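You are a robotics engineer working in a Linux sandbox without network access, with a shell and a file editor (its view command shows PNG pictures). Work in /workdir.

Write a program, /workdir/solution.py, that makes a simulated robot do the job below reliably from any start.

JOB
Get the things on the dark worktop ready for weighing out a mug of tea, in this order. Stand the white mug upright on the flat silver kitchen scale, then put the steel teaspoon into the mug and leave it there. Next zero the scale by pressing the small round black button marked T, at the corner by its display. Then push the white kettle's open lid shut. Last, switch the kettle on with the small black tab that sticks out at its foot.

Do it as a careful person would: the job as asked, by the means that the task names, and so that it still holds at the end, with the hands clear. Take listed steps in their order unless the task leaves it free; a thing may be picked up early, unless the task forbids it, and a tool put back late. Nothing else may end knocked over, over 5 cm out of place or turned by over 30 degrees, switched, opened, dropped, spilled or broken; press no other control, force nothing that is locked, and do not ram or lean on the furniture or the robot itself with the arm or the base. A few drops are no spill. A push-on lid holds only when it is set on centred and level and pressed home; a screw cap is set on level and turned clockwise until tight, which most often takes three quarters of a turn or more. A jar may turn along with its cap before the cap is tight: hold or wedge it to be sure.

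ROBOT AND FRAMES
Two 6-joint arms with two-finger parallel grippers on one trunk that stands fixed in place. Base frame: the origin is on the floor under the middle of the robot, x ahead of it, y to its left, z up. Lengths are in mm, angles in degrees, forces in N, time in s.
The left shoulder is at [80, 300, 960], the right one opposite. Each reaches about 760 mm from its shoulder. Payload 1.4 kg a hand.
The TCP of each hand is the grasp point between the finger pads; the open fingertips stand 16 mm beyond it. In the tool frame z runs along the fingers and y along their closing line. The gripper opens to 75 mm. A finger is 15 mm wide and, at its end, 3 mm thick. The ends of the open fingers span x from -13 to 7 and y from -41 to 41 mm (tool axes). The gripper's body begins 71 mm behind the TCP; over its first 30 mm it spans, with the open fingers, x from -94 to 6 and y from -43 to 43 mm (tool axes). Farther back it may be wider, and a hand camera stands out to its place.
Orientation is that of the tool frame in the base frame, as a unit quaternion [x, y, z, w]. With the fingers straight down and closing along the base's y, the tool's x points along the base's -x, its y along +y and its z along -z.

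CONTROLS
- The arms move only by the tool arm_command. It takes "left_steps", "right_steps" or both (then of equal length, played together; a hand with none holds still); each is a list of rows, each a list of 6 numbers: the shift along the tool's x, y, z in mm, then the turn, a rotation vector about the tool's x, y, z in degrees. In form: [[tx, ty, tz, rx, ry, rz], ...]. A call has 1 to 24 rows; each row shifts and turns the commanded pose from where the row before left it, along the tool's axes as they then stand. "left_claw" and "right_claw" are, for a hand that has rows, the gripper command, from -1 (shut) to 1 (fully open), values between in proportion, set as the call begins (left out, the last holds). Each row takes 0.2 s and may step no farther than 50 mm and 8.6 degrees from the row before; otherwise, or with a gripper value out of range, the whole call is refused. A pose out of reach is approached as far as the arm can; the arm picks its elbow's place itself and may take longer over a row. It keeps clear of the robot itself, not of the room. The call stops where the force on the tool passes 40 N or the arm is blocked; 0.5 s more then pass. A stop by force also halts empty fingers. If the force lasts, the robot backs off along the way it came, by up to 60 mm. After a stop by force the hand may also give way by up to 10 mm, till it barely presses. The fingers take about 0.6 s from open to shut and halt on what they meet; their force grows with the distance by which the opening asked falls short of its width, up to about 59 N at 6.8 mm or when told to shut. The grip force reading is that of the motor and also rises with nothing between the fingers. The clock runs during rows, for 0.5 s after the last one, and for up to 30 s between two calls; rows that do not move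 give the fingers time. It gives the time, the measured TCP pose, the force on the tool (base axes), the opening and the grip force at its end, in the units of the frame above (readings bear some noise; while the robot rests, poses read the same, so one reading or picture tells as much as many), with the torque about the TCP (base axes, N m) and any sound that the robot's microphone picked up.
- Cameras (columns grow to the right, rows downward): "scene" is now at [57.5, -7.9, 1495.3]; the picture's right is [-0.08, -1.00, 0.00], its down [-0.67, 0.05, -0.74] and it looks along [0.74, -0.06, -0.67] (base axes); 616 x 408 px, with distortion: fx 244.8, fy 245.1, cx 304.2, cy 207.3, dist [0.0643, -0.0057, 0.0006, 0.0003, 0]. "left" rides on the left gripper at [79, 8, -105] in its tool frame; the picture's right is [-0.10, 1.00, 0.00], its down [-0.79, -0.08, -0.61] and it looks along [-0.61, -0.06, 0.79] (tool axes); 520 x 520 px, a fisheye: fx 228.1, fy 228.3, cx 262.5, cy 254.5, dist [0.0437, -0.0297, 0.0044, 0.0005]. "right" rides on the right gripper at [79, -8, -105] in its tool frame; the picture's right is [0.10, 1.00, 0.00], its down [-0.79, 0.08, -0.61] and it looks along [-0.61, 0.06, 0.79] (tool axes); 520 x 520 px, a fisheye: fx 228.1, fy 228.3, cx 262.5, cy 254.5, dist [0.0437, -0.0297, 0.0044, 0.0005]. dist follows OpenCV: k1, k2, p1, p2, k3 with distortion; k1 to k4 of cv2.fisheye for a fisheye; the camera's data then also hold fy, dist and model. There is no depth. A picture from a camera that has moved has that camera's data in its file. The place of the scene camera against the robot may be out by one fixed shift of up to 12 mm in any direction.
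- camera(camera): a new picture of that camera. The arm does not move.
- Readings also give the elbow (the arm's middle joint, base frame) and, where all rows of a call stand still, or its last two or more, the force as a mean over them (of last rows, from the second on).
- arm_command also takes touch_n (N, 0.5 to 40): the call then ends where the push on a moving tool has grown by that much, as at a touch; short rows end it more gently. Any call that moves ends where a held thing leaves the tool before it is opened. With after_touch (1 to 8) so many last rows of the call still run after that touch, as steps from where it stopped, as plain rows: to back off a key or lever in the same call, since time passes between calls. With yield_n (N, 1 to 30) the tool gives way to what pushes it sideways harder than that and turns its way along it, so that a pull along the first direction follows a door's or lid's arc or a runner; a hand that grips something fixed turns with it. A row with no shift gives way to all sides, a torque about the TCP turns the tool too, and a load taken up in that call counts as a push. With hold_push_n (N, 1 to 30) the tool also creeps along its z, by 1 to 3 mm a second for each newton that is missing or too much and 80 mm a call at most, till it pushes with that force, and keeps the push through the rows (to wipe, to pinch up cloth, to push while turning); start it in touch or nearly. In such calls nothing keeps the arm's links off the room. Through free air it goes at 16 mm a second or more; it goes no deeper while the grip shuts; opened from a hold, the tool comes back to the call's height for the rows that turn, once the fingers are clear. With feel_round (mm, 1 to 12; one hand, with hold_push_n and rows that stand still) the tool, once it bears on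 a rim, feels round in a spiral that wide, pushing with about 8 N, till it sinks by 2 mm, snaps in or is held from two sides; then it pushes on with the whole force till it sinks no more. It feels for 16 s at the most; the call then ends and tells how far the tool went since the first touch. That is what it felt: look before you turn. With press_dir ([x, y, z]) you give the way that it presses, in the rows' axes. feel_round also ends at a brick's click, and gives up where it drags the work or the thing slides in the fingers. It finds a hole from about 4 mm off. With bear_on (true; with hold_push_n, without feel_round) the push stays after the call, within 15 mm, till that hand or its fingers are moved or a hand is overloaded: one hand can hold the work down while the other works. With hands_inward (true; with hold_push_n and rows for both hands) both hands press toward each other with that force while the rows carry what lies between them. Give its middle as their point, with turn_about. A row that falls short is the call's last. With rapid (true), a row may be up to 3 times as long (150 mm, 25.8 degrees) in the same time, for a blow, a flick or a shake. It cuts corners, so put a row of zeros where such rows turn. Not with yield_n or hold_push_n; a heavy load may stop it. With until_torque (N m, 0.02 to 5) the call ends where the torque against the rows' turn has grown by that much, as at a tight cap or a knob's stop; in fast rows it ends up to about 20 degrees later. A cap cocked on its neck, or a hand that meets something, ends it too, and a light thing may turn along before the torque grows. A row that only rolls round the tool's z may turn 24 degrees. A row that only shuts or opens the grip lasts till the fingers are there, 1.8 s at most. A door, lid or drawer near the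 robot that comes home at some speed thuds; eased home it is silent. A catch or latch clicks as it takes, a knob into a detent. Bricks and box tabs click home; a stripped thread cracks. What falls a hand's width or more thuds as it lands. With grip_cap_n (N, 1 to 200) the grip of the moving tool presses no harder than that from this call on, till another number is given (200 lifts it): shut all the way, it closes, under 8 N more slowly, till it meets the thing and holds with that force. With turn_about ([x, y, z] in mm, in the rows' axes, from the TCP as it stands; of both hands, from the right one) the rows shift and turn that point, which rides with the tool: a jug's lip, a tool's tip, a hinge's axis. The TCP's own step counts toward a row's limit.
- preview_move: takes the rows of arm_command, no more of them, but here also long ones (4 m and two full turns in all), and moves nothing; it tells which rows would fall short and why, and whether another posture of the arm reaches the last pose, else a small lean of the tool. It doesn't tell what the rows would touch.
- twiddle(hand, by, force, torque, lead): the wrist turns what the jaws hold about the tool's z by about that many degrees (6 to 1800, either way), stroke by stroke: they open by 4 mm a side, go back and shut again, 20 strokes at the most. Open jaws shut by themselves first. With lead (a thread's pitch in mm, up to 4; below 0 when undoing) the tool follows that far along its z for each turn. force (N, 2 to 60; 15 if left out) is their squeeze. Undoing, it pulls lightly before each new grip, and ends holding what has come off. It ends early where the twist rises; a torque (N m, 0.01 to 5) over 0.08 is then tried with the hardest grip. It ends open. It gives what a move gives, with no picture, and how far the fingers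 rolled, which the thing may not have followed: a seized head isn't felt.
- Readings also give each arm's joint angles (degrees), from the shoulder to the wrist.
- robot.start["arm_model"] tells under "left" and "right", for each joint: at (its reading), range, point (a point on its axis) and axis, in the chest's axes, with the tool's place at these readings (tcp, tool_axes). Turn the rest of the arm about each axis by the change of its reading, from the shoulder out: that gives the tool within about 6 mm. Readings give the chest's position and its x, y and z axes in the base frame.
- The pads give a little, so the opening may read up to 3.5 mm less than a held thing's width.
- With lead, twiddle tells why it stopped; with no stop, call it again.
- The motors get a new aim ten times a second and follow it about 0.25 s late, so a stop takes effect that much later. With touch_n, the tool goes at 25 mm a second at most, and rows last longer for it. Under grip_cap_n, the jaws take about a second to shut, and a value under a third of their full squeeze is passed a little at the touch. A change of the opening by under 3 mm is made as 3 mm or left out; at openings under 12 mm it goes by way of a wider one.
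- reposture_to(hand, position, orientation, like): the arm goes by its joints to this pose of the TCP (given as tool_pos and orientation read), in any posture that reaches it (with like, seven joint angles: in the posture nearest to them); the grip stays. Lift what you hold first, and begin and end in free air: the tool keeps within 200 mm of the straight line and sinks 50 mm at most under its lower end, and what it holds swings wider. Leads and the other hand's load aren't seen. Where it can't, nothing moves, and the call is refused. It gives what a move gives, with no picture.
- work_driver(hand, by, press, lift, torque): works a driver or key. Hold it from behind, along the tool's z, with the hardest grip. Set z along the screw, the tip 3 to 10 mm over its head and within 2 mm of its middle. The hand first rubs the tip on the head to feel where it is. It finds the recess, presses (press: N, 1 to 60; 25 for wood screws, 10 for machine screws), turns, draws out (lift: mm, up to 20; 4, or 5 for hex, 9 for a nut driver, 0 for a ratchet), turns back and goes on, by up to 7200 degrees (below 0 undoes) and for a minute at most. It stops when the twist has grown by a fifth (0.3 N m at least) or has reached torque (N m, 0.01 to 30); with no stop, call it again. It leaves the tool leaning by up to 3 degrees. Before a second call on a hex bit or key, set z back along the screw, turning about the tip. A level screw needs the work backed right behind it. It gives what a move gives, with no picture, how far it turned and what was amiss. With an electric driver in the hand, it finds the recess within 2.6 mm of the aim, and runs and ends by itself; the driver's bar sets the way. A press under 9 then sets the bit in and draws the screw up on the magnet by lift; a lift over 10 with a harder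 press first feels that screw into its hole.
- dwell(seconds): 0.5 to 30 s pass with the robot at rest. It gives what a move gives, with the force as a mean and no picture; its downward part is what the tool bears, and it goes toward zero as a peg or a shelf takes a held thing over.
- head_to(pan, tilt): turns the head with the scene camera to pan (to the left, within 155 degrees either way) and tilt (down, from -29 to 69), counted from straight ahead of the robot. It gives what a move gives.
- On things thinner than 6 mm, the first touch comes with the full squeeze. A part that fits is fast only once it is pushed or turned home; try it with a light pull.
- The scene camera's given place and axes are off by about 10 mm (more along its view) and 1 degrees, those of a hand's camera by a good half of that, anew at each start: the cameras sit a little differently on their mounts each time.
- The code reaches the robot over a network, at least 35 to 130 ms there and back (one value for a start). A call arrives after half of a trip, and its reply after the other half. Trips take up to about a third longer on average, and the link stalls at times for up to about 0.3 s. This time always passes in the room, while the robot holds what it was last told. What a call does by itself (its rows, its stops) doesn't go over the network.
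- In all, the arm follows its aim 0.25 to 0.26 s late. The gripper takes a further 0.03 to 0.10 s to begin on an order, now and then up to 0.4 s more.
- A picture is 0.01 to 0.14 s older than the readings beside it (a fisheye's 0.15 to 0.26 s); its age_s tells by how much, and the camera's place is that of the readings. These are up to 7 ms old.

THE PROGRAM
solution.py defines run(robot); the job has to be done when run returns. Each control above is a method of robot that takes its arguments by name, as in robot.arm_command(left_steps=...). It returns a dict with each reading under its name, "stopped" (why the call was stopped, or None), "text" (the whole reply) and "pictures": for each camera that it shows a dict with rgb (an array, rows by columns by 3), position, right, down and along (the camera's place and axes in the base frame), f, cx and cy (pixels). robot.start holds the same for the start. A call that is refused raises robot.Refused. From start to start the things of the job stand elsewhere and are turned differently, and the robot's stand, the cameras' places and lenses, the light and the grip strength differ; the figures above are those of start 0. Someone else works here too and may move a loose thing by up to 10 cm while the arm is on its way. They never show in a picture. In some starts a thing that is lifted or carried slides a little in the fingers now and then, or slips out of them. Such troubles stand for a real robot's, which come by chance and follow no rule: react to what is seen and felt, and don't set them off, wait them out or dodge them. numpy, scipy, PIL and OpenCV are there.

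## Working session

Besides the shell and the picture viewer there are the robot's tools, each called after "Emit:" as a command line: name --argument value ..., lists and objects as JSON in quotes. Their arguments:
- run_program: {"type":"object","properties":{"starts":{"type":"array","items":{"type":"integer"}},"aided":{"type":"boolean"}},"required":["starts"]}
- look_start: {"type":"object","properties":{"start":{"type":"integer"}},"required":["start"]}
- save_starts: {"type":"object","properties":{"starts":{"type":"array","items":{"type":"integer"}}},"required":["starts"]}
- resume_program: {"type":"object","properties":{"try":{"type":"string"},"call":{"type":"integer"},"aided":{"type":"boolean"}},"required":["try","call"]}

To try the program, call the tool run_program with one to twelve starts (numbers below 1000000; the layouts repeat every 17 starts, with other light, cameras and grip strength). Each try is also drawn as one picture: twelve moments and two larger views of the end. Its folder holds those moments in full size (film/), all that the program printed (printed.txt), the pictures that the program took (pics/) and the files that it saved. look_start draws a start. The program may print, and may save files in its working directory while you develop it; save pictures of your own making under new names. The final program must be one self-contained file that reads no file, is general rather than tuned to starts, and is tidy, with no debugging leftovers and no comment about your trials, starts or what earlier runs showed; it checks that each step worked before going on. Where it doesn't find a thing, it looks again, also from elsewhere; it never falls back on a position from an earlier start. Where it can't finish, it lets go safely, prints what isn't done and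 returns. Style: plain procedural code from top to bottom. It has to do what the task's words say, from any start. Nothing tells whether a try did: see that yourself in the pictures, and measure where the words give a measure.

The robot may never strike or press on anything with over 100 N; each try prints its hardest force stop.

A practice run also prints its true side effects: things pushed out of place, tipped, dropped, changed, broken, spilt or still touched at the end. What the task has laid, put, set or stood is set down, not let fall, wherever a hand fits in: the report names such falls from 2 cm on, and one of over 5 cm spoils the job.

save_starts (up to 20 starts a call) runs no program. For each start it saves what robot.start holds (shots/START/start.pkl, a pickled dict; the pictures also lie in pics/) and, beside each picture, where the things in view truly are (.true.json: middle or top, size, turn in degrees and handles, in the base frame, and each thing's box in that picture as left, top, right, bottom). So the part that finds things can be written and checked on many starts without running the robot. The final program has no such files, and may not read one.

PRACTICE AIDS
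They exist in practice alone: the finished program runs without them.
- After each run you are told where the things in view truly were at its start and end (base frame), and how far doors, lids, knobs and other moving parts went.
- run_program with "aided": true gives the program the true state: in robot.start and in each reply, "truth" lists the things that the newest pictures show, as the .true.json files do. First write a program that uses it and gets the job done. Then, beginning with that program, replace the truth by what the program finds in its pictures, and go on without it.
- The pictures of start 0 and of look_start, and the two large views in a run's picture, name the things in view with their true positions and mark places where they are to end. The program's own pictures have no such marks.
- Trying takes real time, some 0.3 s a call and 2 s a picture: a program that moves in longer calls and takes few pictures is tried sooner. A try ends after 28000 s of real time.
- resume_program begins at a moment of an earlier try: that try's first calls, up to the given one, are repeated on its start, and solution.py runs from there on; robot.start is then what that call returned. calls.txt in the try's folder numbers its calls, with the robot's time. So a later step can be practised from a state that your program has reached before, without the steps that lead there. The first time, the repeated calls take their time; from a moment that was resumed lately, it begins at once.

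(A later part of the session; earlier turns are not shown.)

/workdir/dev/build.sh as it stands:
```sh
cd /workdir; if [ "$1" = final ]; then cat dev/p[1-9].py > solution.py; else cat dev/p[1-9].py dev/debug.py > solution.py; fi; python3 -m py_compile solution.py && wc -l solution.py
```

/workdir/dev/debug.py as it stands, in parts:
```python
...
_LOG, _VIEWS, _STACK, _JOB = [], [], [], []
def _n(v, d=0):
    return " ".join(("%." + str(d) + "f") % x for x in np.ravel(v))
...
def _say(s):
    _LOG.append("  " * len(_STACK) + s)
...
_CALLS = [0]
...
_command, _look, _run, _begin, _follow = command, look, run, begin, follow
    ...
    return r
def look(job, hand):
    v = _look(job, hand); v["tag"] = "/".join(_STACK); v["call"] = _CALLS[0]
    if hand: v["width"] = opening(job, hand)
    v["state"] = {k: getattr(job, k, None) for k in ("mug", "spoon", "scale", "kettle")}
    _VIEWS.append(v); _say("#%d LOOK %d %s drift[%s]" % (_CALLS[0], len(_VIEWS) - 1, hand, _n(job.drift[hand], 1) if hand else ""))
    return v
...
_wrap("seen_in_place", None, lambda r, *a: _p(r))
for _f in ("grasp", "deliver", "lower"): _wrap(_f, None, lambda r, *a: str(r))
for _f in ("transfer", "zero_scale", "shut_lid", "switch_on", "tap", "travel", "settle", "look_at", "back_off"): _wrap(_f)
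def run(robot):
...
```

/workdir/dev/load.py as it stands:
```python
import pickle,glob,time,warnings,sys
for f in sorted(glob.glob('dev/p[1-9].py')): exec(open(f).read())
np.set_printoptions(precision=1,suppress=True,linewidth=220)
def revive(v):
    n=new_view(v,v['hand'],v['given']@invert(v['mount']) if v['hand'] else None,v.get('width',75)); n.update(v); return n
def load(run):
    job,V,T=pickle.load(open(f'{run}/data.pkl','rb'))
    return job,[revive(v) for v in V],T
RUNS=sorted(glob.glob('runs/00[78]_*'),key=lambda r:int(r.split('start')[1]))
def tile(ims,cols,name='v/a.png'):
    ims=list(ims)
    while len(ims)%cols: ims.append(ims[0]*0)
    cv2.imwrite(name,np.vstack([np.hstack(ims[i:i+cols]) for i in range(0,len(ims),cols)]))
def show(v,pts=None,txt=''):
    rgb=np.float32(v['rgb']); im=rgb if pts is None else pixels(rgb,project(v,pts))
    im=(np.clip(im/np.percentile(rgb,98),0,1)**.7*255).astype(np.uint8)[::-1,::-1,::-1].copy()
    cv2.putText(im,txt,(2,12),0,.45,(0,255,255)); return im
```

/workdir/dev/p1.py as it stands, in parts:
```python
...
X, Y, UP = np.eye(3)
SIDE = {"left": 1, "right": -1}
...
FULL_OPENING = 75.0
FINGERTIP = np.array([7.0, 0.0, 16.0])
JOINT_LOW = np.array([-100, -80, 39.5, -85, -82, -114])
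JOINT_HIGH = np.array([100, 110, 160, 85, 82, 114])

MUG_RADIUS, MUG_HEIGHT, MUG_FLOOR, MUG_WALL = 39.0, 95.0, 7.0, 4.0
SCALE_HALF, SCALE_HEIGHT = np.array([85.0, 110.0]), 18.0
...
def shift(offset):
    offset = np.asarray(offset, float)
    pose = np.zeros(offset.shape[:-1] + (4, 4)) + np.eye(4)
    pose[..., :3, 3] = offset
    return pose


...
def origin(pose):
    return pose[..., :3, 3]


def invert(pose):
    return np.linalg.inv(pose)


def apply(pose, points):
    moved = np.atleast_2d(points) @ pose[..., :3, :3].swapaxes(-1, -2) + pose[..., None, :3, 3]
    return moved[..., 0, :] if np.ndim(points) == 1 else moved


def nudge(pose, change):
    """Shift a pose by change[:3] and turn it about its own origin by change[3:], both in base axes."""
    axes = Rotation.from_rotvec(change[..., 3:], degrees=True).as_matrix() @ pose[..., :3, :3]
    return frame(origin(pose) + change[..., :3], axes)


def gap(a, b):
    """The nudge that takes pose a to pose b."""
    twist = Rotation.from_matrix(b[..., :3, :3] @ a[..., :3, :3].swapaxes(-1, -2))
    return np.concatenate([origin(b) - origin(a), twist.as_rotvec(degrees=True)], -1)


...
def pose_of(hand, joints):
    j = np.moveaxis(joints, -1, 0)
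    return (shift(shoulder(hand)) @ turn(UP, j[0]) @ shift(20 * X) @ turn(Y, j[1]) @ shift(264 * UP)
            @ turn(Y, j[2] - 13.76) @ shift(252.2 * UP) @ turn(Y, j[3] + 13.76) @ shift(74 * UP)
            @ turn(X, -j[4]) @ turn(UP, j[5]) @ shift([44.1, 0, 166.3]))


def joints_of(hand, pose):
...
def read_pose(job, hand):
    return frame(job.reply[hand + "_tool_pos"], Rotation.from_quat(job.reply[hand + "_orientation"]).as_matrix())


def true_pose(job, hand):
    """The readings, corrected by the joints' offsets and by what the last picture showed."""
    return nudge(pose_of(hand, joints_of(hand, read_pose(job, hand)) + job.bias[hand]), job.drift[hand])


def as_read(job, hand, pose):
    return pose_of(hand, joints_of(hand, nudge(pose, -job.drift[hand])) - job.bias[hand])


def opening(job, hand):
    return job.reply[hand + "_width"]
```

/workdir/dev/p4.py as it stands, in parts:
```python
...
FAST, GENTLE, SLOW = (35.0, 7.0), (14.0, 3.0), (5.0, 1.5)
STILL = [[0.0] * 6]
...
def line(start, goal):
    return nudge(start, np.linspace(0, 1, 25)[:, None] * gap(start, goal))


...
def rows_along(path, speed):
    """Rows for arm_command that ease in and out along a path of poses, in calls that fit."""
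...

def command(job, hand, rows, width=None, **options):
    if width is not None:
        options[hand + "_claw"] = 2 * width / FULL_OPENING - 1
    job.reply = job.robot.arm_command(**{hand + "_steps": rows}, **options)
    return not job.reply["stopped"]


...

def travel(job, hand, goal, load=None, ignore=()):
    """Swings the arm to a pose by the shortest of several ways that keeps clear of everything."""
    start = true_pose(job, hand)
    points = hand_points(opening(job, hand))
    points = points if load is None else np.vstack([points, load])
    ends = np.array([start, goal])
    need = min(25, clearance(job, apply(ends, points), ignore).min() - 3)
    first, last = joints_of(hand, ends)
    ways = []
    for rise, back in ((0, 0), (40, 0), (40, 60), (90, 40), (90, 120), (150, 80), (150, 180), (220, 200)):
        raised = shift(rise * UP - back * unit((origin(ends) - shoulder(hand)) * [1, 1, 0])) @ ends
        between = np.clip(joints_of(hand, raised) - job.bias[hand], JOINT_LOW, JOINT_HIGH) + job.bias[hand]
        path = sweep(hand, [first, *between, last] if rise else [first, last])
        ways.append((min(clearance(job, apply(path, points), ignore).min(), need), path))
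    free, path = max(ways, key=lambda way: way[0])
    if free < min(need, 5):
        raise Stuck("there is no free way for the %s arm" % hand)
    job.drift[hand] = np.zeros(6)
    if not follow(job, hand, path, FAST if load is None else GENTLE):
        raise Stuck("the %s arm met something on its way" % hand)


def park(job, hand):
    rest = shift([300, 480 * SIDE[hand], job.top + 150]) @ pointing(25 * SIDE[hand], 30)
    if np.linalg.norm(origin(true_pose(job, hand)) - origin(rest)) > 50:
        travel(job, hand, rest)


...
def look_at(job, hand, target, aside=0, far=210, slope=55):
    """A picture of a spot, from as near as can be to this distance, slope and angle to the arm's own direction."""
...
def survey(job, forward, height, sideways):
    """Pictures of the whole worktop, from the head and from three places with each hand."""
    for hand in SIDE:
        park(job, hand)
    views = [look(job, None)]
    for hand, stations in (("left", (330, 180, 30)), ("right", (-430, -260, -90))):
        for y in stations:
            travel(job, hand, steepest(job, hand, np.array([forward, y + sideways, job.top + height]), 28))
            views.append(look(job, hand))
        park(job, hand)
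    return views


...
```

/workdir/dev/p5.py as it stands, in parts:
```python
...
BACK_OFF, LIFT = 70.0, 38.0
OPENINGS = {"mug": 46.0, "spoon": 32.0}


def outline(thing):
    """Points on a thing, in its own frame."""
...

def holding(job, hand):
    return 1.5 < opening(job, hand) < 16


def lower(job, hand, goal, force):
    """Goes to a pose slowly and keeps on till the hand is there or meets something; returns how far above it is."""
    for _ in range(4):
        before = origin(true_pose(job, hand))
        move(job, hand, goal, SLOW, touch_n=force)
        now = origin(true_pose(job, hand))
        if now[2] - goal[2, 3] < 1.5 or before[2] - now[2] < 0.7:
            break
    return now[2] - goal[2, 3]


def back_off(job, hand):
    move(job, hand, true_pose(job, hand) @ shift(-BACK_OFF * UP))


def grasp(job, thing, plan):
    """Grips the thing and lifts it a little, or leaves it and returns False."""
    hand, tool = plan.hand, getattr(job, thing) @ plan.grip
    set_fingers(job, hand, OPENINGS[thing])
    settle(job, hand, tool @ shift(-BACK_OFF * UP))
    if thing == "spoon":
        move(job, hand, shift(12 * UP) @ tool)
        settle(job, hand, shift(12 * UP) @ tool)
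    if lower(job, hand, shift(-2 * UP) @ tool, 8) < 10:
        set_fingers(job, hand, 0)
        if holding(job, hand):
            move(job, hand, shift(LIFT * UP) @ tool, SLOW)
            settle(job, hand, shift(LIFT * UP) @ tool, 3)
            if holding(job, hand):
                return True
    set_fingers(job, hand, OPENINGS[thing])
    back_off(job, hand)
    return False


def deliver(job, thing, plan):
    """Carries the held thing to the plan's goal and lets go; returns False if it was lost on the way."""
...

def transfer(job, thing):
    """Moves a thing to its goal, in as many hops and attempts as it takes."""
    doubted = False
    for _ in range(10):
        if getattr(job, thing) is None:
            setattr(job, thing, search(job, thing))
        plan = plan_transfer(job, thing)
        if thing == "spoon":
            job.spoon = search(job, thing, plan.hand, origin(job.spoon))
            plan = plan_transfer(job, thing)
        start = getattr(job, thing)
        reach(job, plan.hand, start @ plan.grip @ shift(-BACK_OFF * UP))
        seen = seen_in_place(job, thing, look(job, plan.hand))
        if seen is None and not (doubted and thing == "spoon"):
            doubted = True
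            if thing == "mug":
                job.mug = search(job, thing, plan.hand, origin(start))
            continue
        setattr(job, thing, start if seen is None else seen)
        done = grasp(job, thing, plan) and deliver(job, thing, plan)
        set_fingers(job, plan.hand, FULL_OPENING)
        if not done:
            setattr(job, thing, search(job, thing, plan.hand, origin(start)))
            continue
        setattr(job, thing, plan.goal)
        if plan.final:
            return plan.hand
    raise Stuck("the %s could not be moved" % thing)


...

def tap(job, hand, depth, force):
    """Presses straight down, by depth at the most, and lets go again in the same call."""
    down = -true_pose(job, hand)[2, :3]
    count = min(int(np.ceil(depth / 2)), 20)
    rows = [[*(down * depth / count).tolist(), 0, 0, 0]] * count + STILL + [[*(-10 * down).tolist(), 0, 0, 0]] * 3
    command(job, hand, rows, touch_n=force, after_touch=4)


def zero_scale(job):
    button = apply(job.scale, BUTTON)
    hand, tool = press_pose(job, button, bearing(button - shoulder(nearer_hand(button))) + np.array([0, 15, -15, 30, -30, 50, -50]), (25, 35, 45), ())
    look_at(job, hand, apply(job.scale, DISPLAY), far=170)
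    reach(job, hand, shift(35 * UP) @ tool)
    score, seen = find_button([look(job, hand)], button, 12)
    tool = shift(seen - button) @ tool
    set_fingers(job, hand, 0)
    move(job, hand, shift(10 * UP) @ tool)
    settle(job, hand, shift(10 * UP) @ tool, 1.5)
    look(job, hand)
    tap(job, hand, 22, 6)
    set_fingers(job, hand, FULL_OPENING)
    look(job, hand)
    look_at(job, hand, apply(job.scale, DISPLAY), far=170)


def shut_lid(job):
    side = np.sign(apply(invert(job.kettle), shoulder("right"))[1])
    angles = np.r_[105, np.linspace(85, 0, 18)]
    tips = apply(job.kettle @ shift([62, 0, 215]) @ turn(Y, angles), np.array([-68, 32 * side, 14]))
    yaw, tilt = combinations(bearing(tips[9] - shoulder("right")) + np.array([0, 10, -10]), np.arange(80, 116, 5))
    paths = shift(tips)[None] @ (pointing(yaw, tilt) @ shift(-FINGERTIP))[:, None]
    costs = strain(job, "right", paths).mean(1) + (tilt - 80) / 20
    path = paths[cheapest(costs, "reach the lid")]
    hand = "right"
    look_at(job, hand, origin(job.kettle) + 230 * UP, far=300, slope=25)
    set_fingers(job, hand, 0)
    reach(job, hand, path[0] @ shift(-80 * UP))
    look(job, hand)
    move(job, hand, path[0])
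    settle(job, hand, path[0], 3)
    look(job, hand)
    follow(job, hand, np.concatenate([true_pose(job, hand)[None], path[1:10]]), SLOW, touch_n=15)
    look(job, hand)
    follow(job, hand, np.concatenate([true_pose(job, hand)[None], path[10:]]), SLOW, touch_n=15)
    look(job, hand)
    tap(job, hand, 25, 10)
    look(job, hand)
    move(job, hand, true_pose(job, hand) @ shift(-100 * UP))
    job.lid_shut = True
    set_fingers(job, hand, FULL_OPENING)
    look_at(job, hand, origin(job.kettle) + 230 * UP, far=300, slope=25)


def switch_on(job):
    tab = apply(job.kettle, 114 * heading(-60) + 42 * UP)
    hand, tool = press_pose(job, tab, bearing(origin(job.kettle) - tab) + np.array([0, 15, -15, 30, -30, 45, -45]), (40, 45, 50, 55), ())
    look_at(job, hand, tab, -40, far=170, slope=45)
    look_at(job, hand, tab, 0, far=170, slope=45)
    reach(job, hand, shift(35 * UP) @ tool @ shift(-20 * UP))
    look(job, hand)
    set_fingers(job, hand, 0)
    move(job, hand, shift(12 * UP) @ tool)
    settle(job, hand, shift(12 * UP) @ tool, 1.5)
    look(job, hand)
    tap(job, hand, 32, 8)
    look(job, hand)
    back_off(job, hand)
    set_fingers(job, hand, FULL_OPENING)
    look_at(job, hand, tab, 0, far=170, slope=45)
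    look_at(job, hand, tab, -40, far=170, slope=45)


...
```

View /workdir/runs/009_start53/film.png

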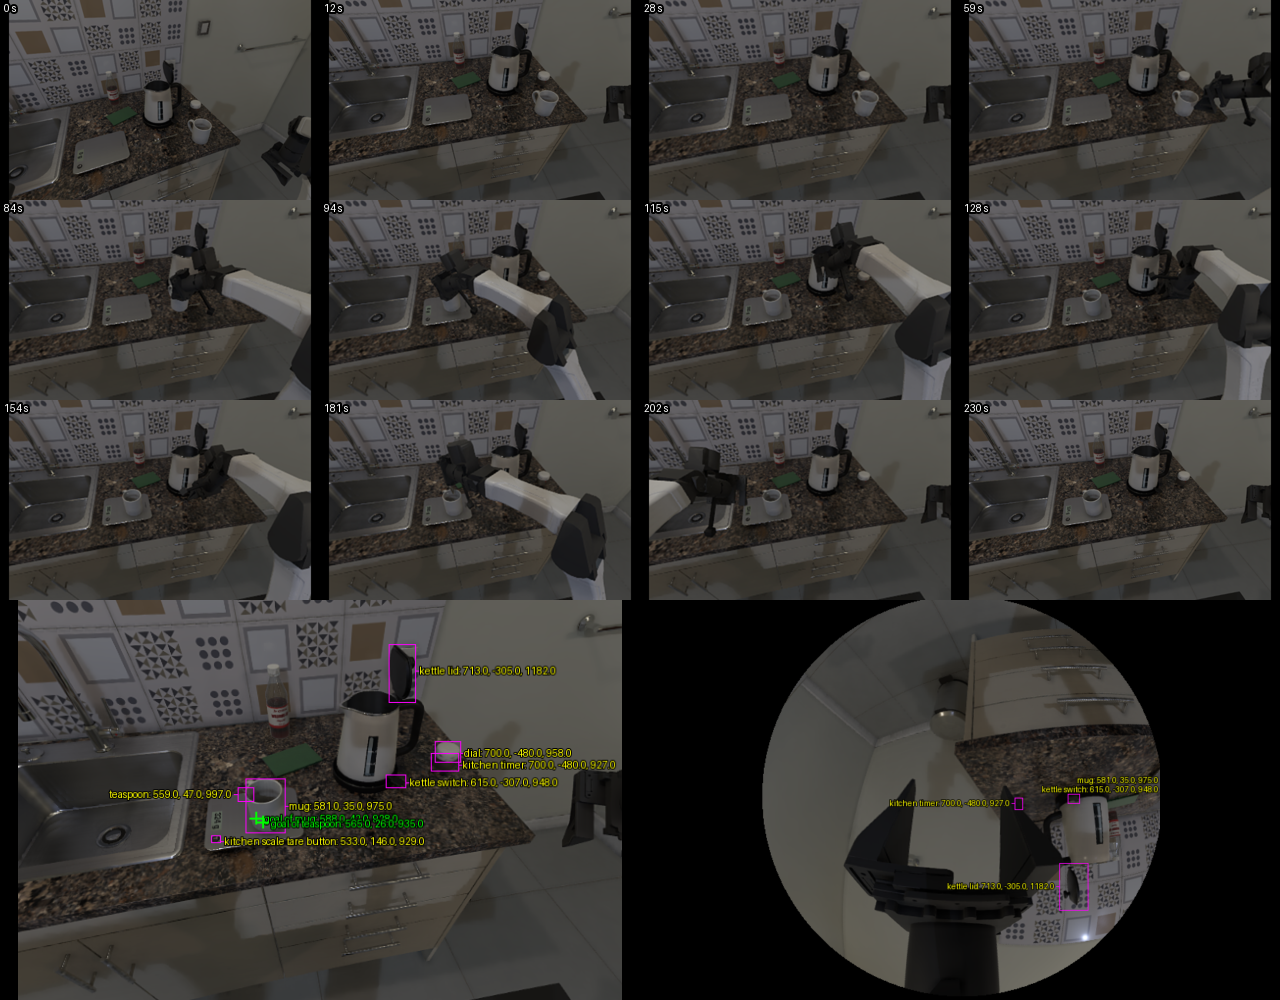

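```bash
cd /workdir; sed -n '28,140p' runs/009_start51/log.txt | cut -c1-150; tail -n +141 runs/009_start51/log.txt | grep -v '#' | cut -c1-150 | grep -E '=' | head -50; sed -n '49p;118p' runs/009_start53/calls.txt | cut -c1-600
```

```text
  #26 LOOK 6 right drift[0.0 0.0 0.0 0.0 0.0 0.0]
  travel 
    #27 t45 r   tip[306.5 -480.4 130.9] F[2 1 0] w74.9 g0    miss[5 1 -2 -0 0 -0]
= top 910.7 kettle [780 -88 911 yaw -90] scale [650 222 929 yaw -179] mug [650 -354 911 yaw 141] spoon [616 -116 911 yaw -132] (12.4s)
transfer 
  plan_transfer mug[650 -354 911 yaw 141]
  = right final=False cost 3.7 goal [565 -50 911 yaw -140] J[-5 34 71 22 -15 11] -> J[16 39 61 32 31 -25] (0.6s)
  travel 
    #28 t60 r   tip[584.9 -368.9 116.8] F[-4 -1 -1] w74.9 g0    miss[-8 0 3 -0 1 0]
  #30 LOOK 7 right drift[-1.5 0.2 -0.7 -0.0 -0.1 0.2]
  seen_in_place 
  = [648 -354 911 yaw 141] (0.1s)
  grasp 
    #31 t64 r W46  tip[586.4 -369.0 118.6] F[-1 0 1] w45.8 g0   
    settle 
      #32 t66 r   tip[590.3 -368.6 113.9] F[-5 -1 -2] w45.8 g0    miss[-0 0 -1 0 0 0]
    lower 
      #33 t70 r  8 tip[642.8 -389.3 72.9] F[-2 -0 -1] w45.8 g0    miss[-1 3 1 0 0 -0]
    = 0.7189758261744146 (0.0s)
    #34 t72 r W0  tip[644.8 -389.2 74.2] F[-6 1 0] w8.8 g59   
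    #35 t75 r   tip[635.5 -390.7 88.4] F[-6 1 -5] w8.4 g59    miss[-8 1 -23 0 4 0]
    settle 
      #36 t77 r   tip[640.1 -392.5 97.5] F[-4 1 -4] w8.4 g58    miss[-2 -1 -10 -0 2 0]
      #37 t79 r   tip[644.6 -393.0 102.9] F[1 1 -4] w8.4 g59    miss[1 -1 -6 -0 1 0]
      #38 t80 r   tip[644.6 -393.2 111.3] F[6 -1 -2] w8.4 g59    miss[0 -1 1 -0 -0 0]
  = True (0.0s)
  deliver 
    #39 t84 r   tip[627.6 -232.6 114.3] F[2 -0 -3] w8.4 g59   
    #40 t89 r   tip[608.6 -70.1 126.6] F[-6 -2 -5] w8.4 g58    miss[5 -8 14 -2 -3 -2]
    #42 LOOK 8 right drift[-2.7 -3.2 -4.0 -0.0 0.1 -0.1]
    settle 
      #43 t92 r   tip[604.5 -63.8 117.6] F[1 0 -1] w8.4 g59    miss[1 0 3 -0 -1 0]
      #44 t94 r   tip[603.7 -61.5 108.4] F[-2 -1 -5] w8.4 g59    miss[1 1 -5 -0 0 -0]
      #45 t96 r   tip[603.2 -61.3 108.2] F[-1 -1 -5] w8.4 g59    miss[1 0 -3 -0 0 0]
      #46 t97 r   tip[602.1 -60.8 108.5] F[1 -0 -4] w8.4 g60    miss[-0 1 -3 0 0 0]
      #47 t99 r   tip[601.7 -60.7 108.6] F[1 0 -4] w8.4 g59    miss[-0 1 -3 0 0 0]
    lower 
      #48 t100 r  6 tip[597.1 -65.8 95.7] F[1 0 -1] w8.4 g60 stopped in row 3 (right hand): the force on the tool changed by as much as was asked; the
      #49 t101 r  6 tip[590.1 -69.1 78.6] F[5 0 -0] w8.4 g59 stopped in row 3 (right hand): the force on the tool changed by as much as was asked; the
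      #50 t102 r  6 tip[589.2 -71.5 72.2] F[-2 -1 -2] w8.4 g59 stopped in row 2 (right hand): the force on the tool changed by as much as was asked; t
      #51 t104 r  6 tip[590.0 -71.2 72.1] F[-2 -1 -2] w8.4 g60 stopped in row 3 (right hand): the force on the tool changed by as much as was asked; t
    = 1.784383111404395 (0.0s)
    #53 LOOK 9 right drift[-3.0 -2.8 -2.8 -0.1 -0.1 -0.1]
    #54 t107 r W14  tip[588.8 -71.2 73.1] F[-6 -1 -3] w14.3 g0   
    #55 t108 r W46  tip[588.8 -71.3 73.1] F[-4 -1 -2] w46.5 g0   
    back_off 
      #56 t111 r   tip[560.7 -113.3 109.3] F[-3 0 -3] w46.5 g0    miss[1 2 -10 -0 1 -0]
  = True (0.7s)
  #57 t113 r W75  tip[560.1 -113.4 110.9] F[3 1 0] w74.9 g0   
  plan_transfer mug[565 -50 911 yaw -140]
  = left final=True cost 0.7 goal [650 204 929 yaw -134] J[-34 40 62 25 11 -8] -> J[-4 38 59 27 -8 6] (0.2s)
  travel 
    #58 t117 r   tip[310.0 -480.7 137.7] F[3 -1 2] w74.9 g0    miss[8 -0 5 1 -1 1]
  travel 
    #59 t122 l   tip[531.7 5.4 115.0] F[-2 4 -1] w74.9 g0    miss[-3 5 1 0 0 -0]
  #61 LOOK 10 left drift[-1.2 1.9 -2.8 0.7 0.2 -0.1]
  seen_in_place 
  = None (0.1s)
  search mug
    look_at 
      travel 
        #62 t126 l   tip[537.6 -43.0 168.3] F[-5 4 -4] w74.9 g0    miss[4 -2 6 -1 -1 1]
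      #64 LOOK 11 left drift[-0.1 1.5 -3.0 0.7 0.1 0.0]
    look_at 
      travel 
        #65 t130 l   tip[514.4 -67.6 157.4] F[-3 6 -3] w74.9 g0    miss[-1 -3 2 -1 0 -1]
      #67 LOOK 12 left drift[0.1 -0.3 -4.3 1.1 0.2 -0.2]
    look_at 
      travel 
        #68 t136 l   tip[541.5 -6.4 149.4] F[0 0 -1] w74.9 g0    miss[0 -3 -6 -0 1 1]
      #70 LOOK 13 left drift[-1.8 -0.3 -2.0 0.2 0.2 -0.0]
  = [552 -60 911 yaw -126] (1.5s)
  plan_transfer mug[552 -60 911 yaw -126]
  = left final=True cost 0.7 goal [650 204 929 yaw -119] J[-35 38 64 24 12 -8] -> J[-4 38 59 27 -8 6] (0.2s)
  travel 
    #71 t141 l   tip[525.4 -7.0 116.2] F[4 -3 1] w74.9 g0    miss[2 2 2 -0 -0 -1]
  #73 LOOK 14 left drift[-1.2 1.6 -3.6 0.7 0.2 -0.2]
  seen_in_place 
  = [551 -58 911 yaw -126] (0.1s)
  grasp 
    #74 t145 l W46  tip[523.9 -5.5 112.8] F[4 -2 2] w45.8 g0   
    settle 
      #75 t146 l   tip[522.4 -7.0 112.3] F[-1 1 -2] w45.8 g0    miss[0 0 -2 0 0 -0]
      #76 t148 l   tip[521.7 -7.5 114.1] F[2 -1 -0] w45.8 g0    miss[-0 -0 0 -0 0 0]
    lower 
      #77 t150 l  8 tip[523.2 -7.8 116.0] F[1 -1 0] w45.8 g0 stopped in row 4 (left hand): the force on the tool changed by as much as was asked; the 
    = 43.77201569715044 (0.0s)
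    #78 t151 l W46  tip[523.2 -7.8 116.0] F[0 -1 1] w45.8 g0   
    back_off 
      #79 t154 l   tip[472.3 11.3 152.3] F[4 -3 2] w45.8 g0    miss[3 -2 -3 -0 0 -0]
  = False (0.0s)
  #80 t156 l W75  tip[471.9 11.6 152.0] F[4 -3 2] w74.9 g0   
  search mug
    look_at 
      travel 
        #81 t158 l   tip[517.2 -50.2 171.1] F[-4 3 -3] w74.9 g0    miss[-4 -1 9 -1 -0 0]
      #83 LOOK 15 left drift[-2.2 -0.9 -3.2 0.7 -0.0 -0.2]
    look_at 
      travel 
        #84 t162 l   tip[505.7 -69.5 161.3] F[-2 3 -2] w74.9 g0    miss[3 3 6 -1 0 -0]
      #86 LOOK 16 left drift[-0.1 -0.1 -4.2 1.0 0.0 -0.2]
    look_at 
      travel 
        #87 t168 l   tip[530.6 -15.6 147.4] F[11 -4 3] w74.9 g0    miss[1 -3 -8 -0 1 1]
      #89 LOOK 17 left drift[-1.8 0.2 -2.2 0.2 0.2 -0.1]
  = [552 -60 911 yaw -120] (1.1s)
  plan_transfer mug[552 -60 911 yaw -120]
  = left final=True cost 0.7 goal [650 204 929 yaw -119] J[-37 38 63 25 18 -13] -> J[-4 38 59 27 -8 6] (0.1s)
  travel 
    #90 t173 l   tip[521.0 -9.9 116.5] F[5 -3 2] w74.9 g0    miss[3 2 2 -0 -0 -1]
  #92 LOOK 18 left drift[-1.2 1.3 -3.8 0.9 0.3 -0.2]
  seen_in_place 
  = [551 -59 911 yaw -120] (0.1s)
    = 45.060238908542715 (0.0s)
  = False (0.0s)
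  = [552 -60 911 yaw -123] (1.1s)
  = left final=True cost 0.7 goal [650 204 929 yaw -119] J[-36 38 64 24 15 -11] -> J[-4 38 59 27 -8 6] (0.2s)
  = [551 -58 911 yaw -123] (0.1s)
    = 43.36999826564556 (0.0s)
  = False (0.0s)
  = [552 -60 911 yaw -120] (1.2s)
  = left final=True cost 0.7 goal [650 204 929 yaw -119] J[-37 38 63 25 18 -13] -> J[-4 38 59 27 -8 6] (0.1s)
  = [550 -58 911 yaw -120] (0.1s)
    = 42.35860064311714 (0.0s)
  = False (0.0s)
  = [552 -60 911 yaw -123] (1.1s)
  = left final=True cost 0.7 goal [650 204 929 yaw -119] J[-36 38 64 24 15 -11] -> J[-4 38 59 27 -8 6] (0.2s)
  = [552 -59 911 yaw -123] (0.1s)
    = 45.05265570686629 (0.0s)
  = False (0.0s)
  = [552 -60 911 yaw -120] (1.2s)
  = left final=True cost 0.7 goal [650 204 929 yaw -119] J[-37 38 63 25 18 -13] -> J[-4 38 59 27 -8 6] (0.2s)
  = [550 -58 911 yaw -120] (0.1s)
    = 41.44444292128924 (0.0s)
  = False (0.0s)
  = [552 -60 911 yaw -123] (1.3s)
  = left final=True cost 0.7 goal [650 204 929 yaw -119] J[-36 38 64 24 15 -11] -> J[-4 38 59 27 -8 6] (0.2s)
  = [552 -59 911 yaw -123] (0.1s)
    = 44.13099620404728 (0.0s)
  = False (0.0s)
  = [552 -60 911 yaw -120] (1.3s)
  = left final=True cost 0.7 goal [650 204 929 yaw -119] J[-37 38 63 25 18 -13] -> J[-4 38 59 27 -8 6] (0.2s)
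  = [551 -58 911 yaw -120] (0.1s)
    = 43.49222752485025 (0.0s)
  = False (0.0s)
  = [552 -60 911 yaw -123] (1.1s)
49 98.4 s arm_command
118 218.4 s arm_command
```

```bash
cd /workdir; cat > dev/t.py <<'E'
exec(open('dev/load.py').read())
job,V,T=load('runs/009_start53')
tile([cv2.resize(show(V[i],None,str(i)),None,fx=.8,fy=.8) for i in (7,9,10,12,13,14,15,16,17,18,19,20)],4)
E
python3 dev/t.py
```

```text
(no output)
```

View /workdir/v/a.png

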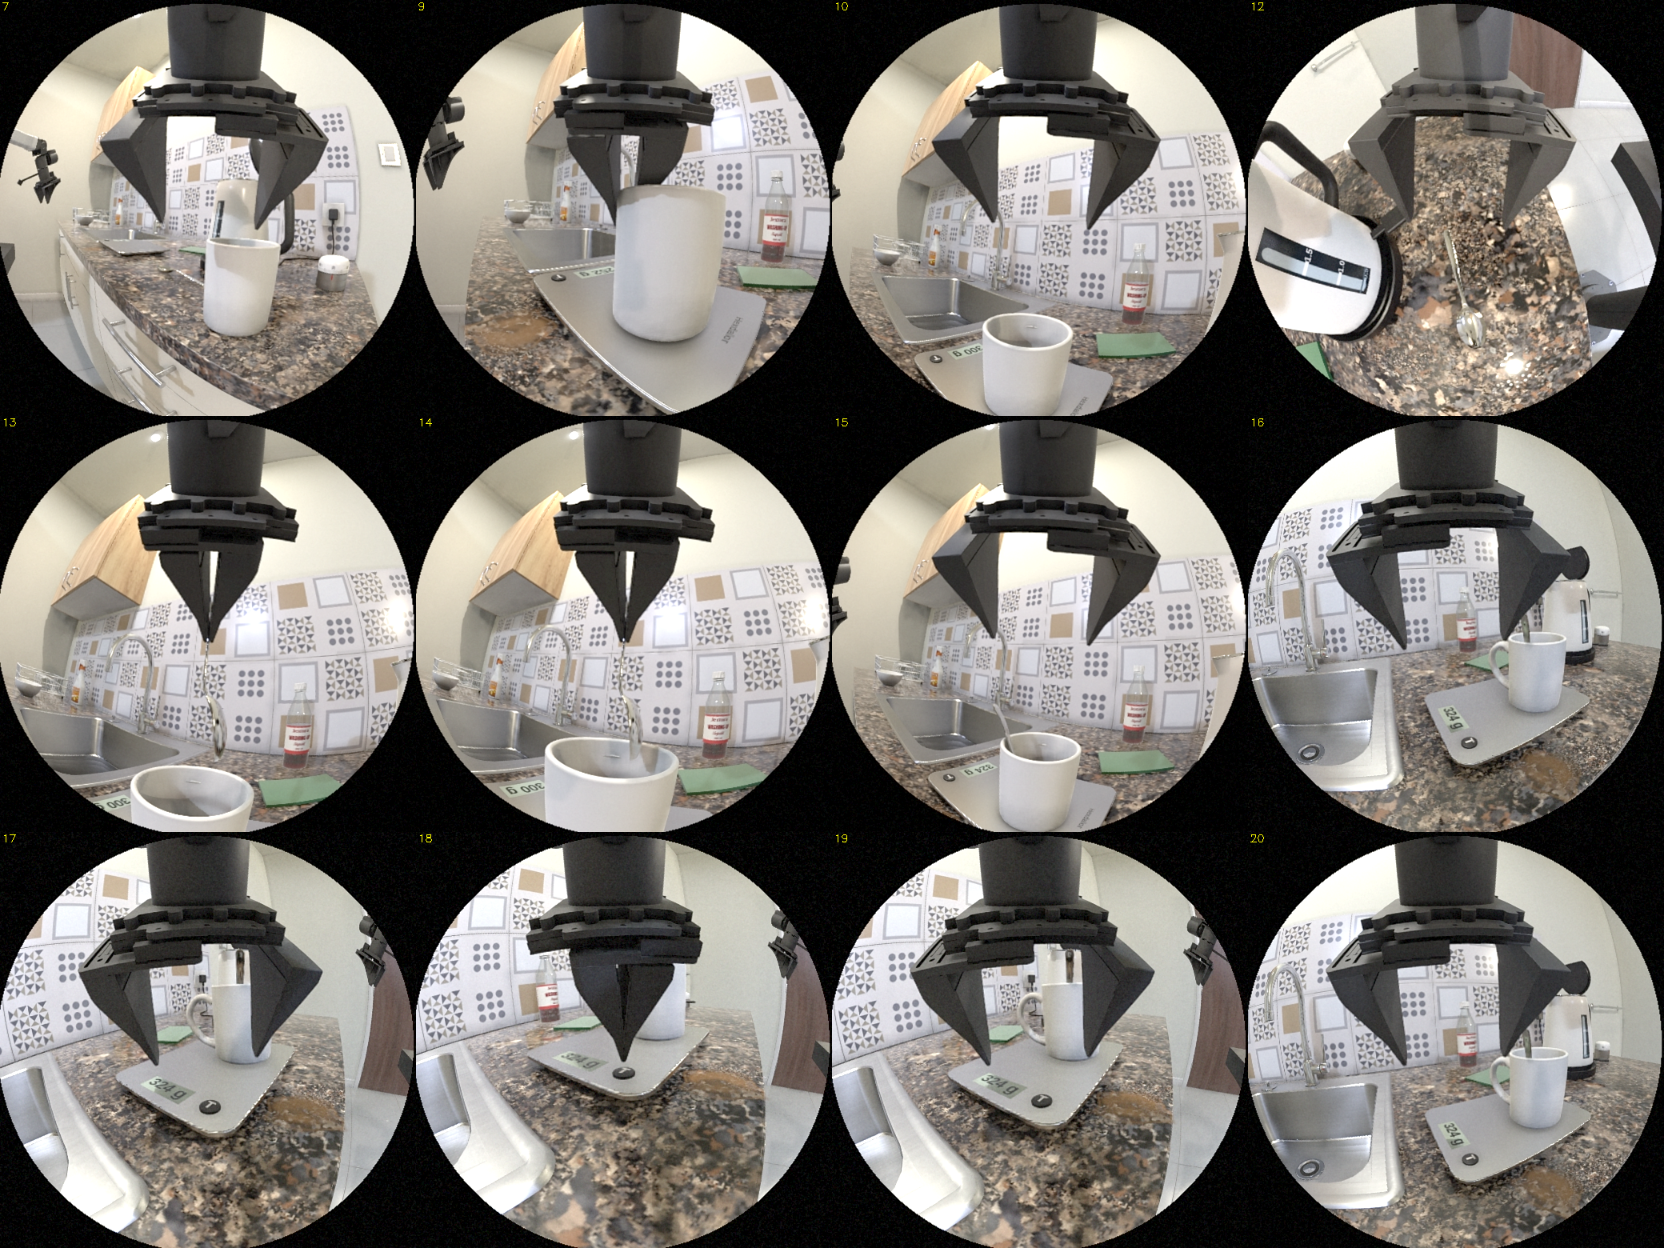

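```bash
cd /workdir; python3 - <<'E'
import re
s=open('dev/p1.py').read()
s=s.replace('''JOINT_HIGH = np.array([100, 110, 160, 85, 82, 114])
''','''JOINT_HIGH = np.array([100, 110, 160, 85, 82, 114])
JOINT_STIFFNESS = np.array([80.0, 80, 80, 10, 10, 10])  # N m a radian
''')
s=s.replace('''def opening(job, hand):''','''def braced(hand, poses, point, force):
    """The aims at which the soft joints keep these poses while a point of the tool exerts a force."""
    joints = joints_of(hand, poses)
    levers = apply(pose_of(hand, joints[..., None, :] + np.eye(6)), point) - apply(poses, point)[..., None, :]
    torques = levers @ force / np.radians(1000)
    return pose_of(hand, joints + np.degrees(torques / JOINT_STIFFNESS))


def opening(job, hand):''')
open('dev/p1.py','w').write(s)

s=open('dev/p4.py').read()
a=s.index('def command('); b=s.index('def travel(')
s=s[:a]+'''def command(job, hand, rows, width=None):
    claw = {} if width is None else {hand + "_claw": 2 * width / FULL_OPENING - 1}
    job.reply = job.robot.arm_command(**{hand + "_steps": rows}, **claw)
    if job.reply["stopped"]:
        job.aim[hand] = read_pose(job, hand)
    return not job.reply["stopped"]


def steer(job, hand, aims, speed):
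    """Takes the commanded pose along a path; tells whether nothing stopped it."""
    calls = rows_along(np.concatenate([job.aim[hand][None], aims]), speed)
    job.aim[hand] = aims[-1]
    return all(command(job, hand, rows + STILL) for rows in calls)


def lag(job, hand):
    """How far the hand trails its aim, beyond what its load accounts for."""
    return gap(braced(hand, read_pose(job, hand), *job.load[hand]), job.aim[hand])


def follow(job, hand, path, speed, fresh=False):
    """Moves along a path that begins at the hand, which keeps its lag or, if fresh, sheds it on the way."""
    lags = lag(job, hand) * np.linspace(1, 1 - fresh, len(path))[:, None]
    return steer(job, hand, nudge(braced(hand, as_read(job, hand, path), *job.load[hand]), lags), speed)


def move(job, hand, goal, speed=GENTLE):
    return follow(job, hand, line(true_pose(job, hand), goal), speed)


def settle(job, hand, goal, within=2.5):
    """Asks again for the rest of the way, of which friction keeps a part; tells whether the hand got there."""
    for _ in range(4):
        miss = gap(true_pose(job, hand), goal)
        if np.linalg.norm(miss[:3]) < within and np.linalg.norm(miss[3:]) < within:
            break
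        move(job, hand, nudge(goal, -0.15 * miss))
    return np.linalg.norm(origin(goal) - origin(true_pose(job, hand))) < 8


def exert(job, hand, force, point=FINGERTIP):
    """Lets a point of the tool bear upward with a force or, below zero, press down."""
    here, trailing = read_pose(job, hand), lag(job, hand)
    job.load[hand] = (point, force * UP)
    return steer(job, hand, line(job.aim[hand], nudge(braced(hand, here, *job.load[hand]), trailing)), GENTLE)


def set_fingers(job, hand, width):
    command(job, hand, STILL * 5, width)


'''+s[b:]
s=s.replace('FAST if load is None else GENTLE):','FAST if load is None else GENTLE, fresh=True):')
s=s.replace('''    for hand in SIDE:
        move(job, hand, shift([-30''','''    job.aim = {hand: read_pose(job, hand) for hand in SIDE}
    job.load = {hand: (FINGERTIP, 0 * UP) for hand in SIDE}
    for hand in SIDE:
        move(job, hand, shift([-30''')
open('dev/p4.py','w').write(s)

s=open('dev/p5.py').read()
a=s.index('def holding('); b=s.index('def transfer(')
s=s[:a]+'''def holding(job, hand):
    return 0.6 < opening(job, hand) < 18


def back_off(job, hand):
    move(job, hand, true_pose(job, hand) @ shift(-BACK_OFF * UP))


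def grasp(job, thing, plan):
    """Grips the thing and lifts it a little, or leaves it and returns False."""
    hand, tool = plan.hand, getattr(job, thing) @ plan.grip
    set_fingers(job, hand, OPENINGS[thing])
    settle(job, hand, tool @ shift(-BACK_OFF * UP), 4)
    ready = tool if thing == "mug" else shift(12 * UP) @ tool
    move(job, hand, ready)
    if np.linalg.norm(origin(ready) - origin(true_pose(job, hand))) < 15 and settle(job, hand, ready):
        if thing == "spoon":
            move(job, hand, shift(-4 * UP) @ tool, SLOW)
            exert(job, hand, -1.0)
            exert(job, hand, 0)
        set_fingers(job, hand, 0)
        if holding(job, hand):
            exert(job, hand, WEIGHTS[thing], origin(invert(plan.held)) )
            move(job, hand, shift(LIFT * UP) @ tool, SLOW)
            settle(job, hand, shift(LIFT * UP) @ tool, 5)
            if holding(job, hand):
                return True
            exert(job, hand, 0)
    set_fingers(job, hand, OPENINGS[thing])
    back_off(job, hand)
    return False


def deliver(job, thing, plan):
    """Carries the held thing to the plan's goal and lets go; returns False if it was lost on the way."""
    hand, entry, goal = plan.hand, plan.entry @ plan.held, plan.goal @ plan.held
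    if thing == "mug":
        move(job, hand, entry)
    else:
        travel(job, hand, entry, apply(invert(plan.held), outline(thing)), (thing,))
    look(job, hand)
    settle(job, hand, entry, 3)
    if holding(job, hand):
        move(job, hand, shift(-4 * UP) @ goal, SLOW)
    kept = holding(job, hand)
    exert(job, hand, -0.5 * kept, job.load[hand][0])
    exert(job, hand, 0)
    look(job, hand)
    for width in (14, OPENINGS[thing]):
        set_fingers(job, hand, width)
    back_off(job, hand)
    return kept


'''+s[b:]
s=s.replace('''OPENINGS = {"mug": 46.0, "spoon": 32.0}
''','''OPENINGS = {"mug": 46.0, "spoon": 32.0}
WEIGHTS = {"mug": 3.0, "spoon": 0.25}
''')
a=s.index('def tap('); b=s.index('def zero_scale(')
s=s[:a]+'''def tap(job, hand, tool, force):
    """Presses straight down from a pose of the shut fingertips, and rises again."""
    move(job, hand, shift(-2 * UP) @ tool, SLOW)
    for f in (force / 3, 2 * force / 3, force):
        exert(job, hand, -f)
    exert(job, hand, 0)
    move(job, hand, shift(25 * UP) @ tool)


'''+s[b:]
s=s.replace("tap(job, hand, 22, 6)","tap(job, hand, tool, 6)").replace("tap(job, hand, 25, 10)","tap(job, hand, path[-1], 6)").replace("tap(job, hand, 32, 8)","tap(job, hand, tool, 6)")
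s=s.replace(", touch_n=15","").replace("    look_at(job, hand, origin(job.kettle) + 230 * UP, far=300, slope=25)\n","    park(job, 'left')\n    look(job, None)\n")
open('dev/p5.py','w').write(s)

s=open('dev/debug.py').read()
a=s.index('def command('); b=s.index('def look(')
s=s[:a]+'''def command(job, hand, rows, width=None):
    r = _command(job, hand, rows, width); q = job.reply
    extra = [l for l in q["text"].splitlines() if ":" not in l or l.split(":")[0] not in q]
    _say("#%d t%.0f %s %s tip[%s] F%s lag[%s] w%.1f g%.0f %s %s" % (_CALLS[0], q["t"], hand[0], "" if width is None else "W%d" % width, _n(apply(true_pose(job, hand), FINGERTIP) - job.top * UP, 1),
         _n(q[hand + "_contact_force"][2]), _n(lag(job, hand)), opening(job, hand), q[hand + "_grasp_force"], q["stopped"] or "", (" ".join(extra) + " " + str(q.get("sound", "")))[:300]))
    return r
def follow(job, hand, path, speed, **o):
    r = _follow(job, hand, path, speed, **o)
    _LOG[-1] += " miss[%s]" % _n(gap(path[-1], true_pose(job, hand))[:3])
    return r
_exert = exert
def exert(job, hand, force, *a):
    r = _exert(job, hand, force, *a)
    _LOG[-1] += " EXERT %.1f" % force
    return r
'''+s[b:]
s=s.replace('("grasp", "deliver", "lower")','("grasp", "deliver")').replace('"tap", "travel", "settle", "look_at", "back_off"','"tap"')
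open('dev/debug.py','w').write(s)
E
sh dev/build.sh
```

```text
1248 solution.py
```

Emit:
run_program --starts '[53,51]'

```text
start 53: the program ran to its end; ended at 360 s after 200 calls; force stops 0; side effects: none; picture: runs/010_start53/film.png
truly, at the start (base frame, mm): mug middle [513.0, -378.0, 957.0], turned 23.0 degrees; kitchen scale pan top [587.0, 42.0, 928.0], turned 180.0 degrees; teaspoon middle [553.0, -229.0, 917.0], turned 98.0 degrees; tea mug top [497.0, -385.0, 917.0], turned 23.0 degrees; kitchen scale tare button middle [532.0, 146.0, 929.0], slid to -0.0 (shut 0.0, open 2.0); kettle lid middle [713.0, -305.0, 1182.0], turned to 82.0 degrees (shut 0.0, open 82.0); kettle switch middle [615.0, -307.0, 948.0], turned to 0.0 degrees (shut 0.0, open 14.0); kitchen scale middle [587.0, 60.0, 919.0], turned 180.0 degrees
truly, at the end (base frame, mm): mug middle [583.0, 56.0, 975.0], turned 42.0 degrees; teaspoon middle [580.0, 60.0, 999.0], turned -115.0 degrees; tea mug top [569.0, 44.0, 935.0], turned 42.0 degrees; kitchen scale tare button middle [533.0, 146.0, 929.0], slid to -0.0 (shut 0.0, open 2.0); kettle lid middle [713.0, -255.0, 1125.0], turned to -0.0 degrees (shut 0.0, open 82.0); kettle switch middle [617.0, -307.0, 939.0], turned to 14.0 degrees (shut 0.0, open 14.0); dial middle [700.0, -480.0, 958.0], turned to 0.0 degrees (shut 0.0, open 355.0); kitchen timer middle [700.0, -480.0, 927.0], turned -90.0 degrees
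truly, parts that move: kitchen scale tare button slides from 0 (shut) to 2 (open) mm: -0 at the start, -0 to 2 on the way, -0 at the end; kettle lid turns from 0 (shut) to 82 (open) degrees: 82 at the start, -0 to 82 on the way, -0 at the end; kettle switch turns from 0 (shut) to 14 (open) degrees: 0 at the start, 0 to 14 on the way, 14 at the end; dial turns from 0 (shut) to 355 (open) degrees: 0 at the start, 0 to 0 on the way, 0 at the end; top sink counter drawer slides from 0 (shut) to 475 (open) mm: 0 at the start, 0 to 0 on the way, 0 at the end; second sink counter drawer slides from 0 (shut) to 475 (open) mm: 0 at the start, 0 to 0 on the way, 0 at the end; third sink counter drawer slides from 0 (shut) to 475 (open) mm: 0 at the start, 0 to 0 on the way, 0 at the end

start 51: the program ran to its end; ended at 494 s after 257 calls; force stops 0; side effects: none; picture: runs/010_start51/film.png
truly, at the start (base frame, mm): mug middle [614.0, -355.0, 957.0], turned 142.0 degrees; kitchen scale pan top [637.0, 192.0, 928.0], turned 180.0 degrees; teaspoon middle [599.0, -126.0, 917.0], turned -134.0 degrees; tea mug top [628.0, -366.0, 917.0], turned 142.0 degrees; kitchen scale tare button middle [582.0, 296.0, 929.0], slid to -0.0 (shut 0.0, open 2.0); kettle lid middle [763.0, -155.0, 1182.0], turned to 82.0 degrees (shut 0.0, open 82.0); kettle switch middle [665.0, -157.0, 948.0], turned to 0.0 degrees (shut 0.0, open 14.0); kitchen scale middle [637.0, 210.0, 919.0], turned 180.0 degrees
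truly, at the end (base frame, mm): mug middle [625.0, 188.0, 975.0], turned -160.0 degrees; kitchen scale pan top [638.0, 192.0, 928.0], turned 180.0 degrees; teaspoon middle [645.0, 177.0, 997.0], turned 96.0 degrees; tea mug top [642.0, 194.0, 935.0], turned -160.0 degrees; kitchen scale tare button middle [583.0, 296.0, 929.0], slid to -0.0 (shut 0.0, open 2.0); kettle lid middle [763.0, -105.0, 1125.0], turned to -0.0 degrees (shut 0.0, open 82.0); kettle switch middle [667.0, -157.0, 939.0], turned to 14.0 degrees (shut 0.0, open 14.0)
truly, parts that move: kitchen scale tare button slides from 0 (shut) to 2 (open) mm: -0 at the start, -0 to 2 on the way, -0 at the end; kettle lid turns from 0 (shut) to 82 (open) degrees: 82 at the start, -0 to 82 on the way, -0 at the end; kettle switch turns from 0 (shut) to 14 (open) degrees: 0 at the start, 0 to 14 on the way, 14 at the end; top sink counter drawer slides from 0 (shut) to 475 (open) mm: 0 at the start, 0 to 0 on the way, 0 at the end; dial turns from 0 (shut) to 355 (open) degrees: 0 at the start, 0 to 0 on the way, 0 at the end; second sink counter drawer slides from 0 (shut) to 475 (open) mm: 0 at the start, 0 to 0 on the way, 0 at the end
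```

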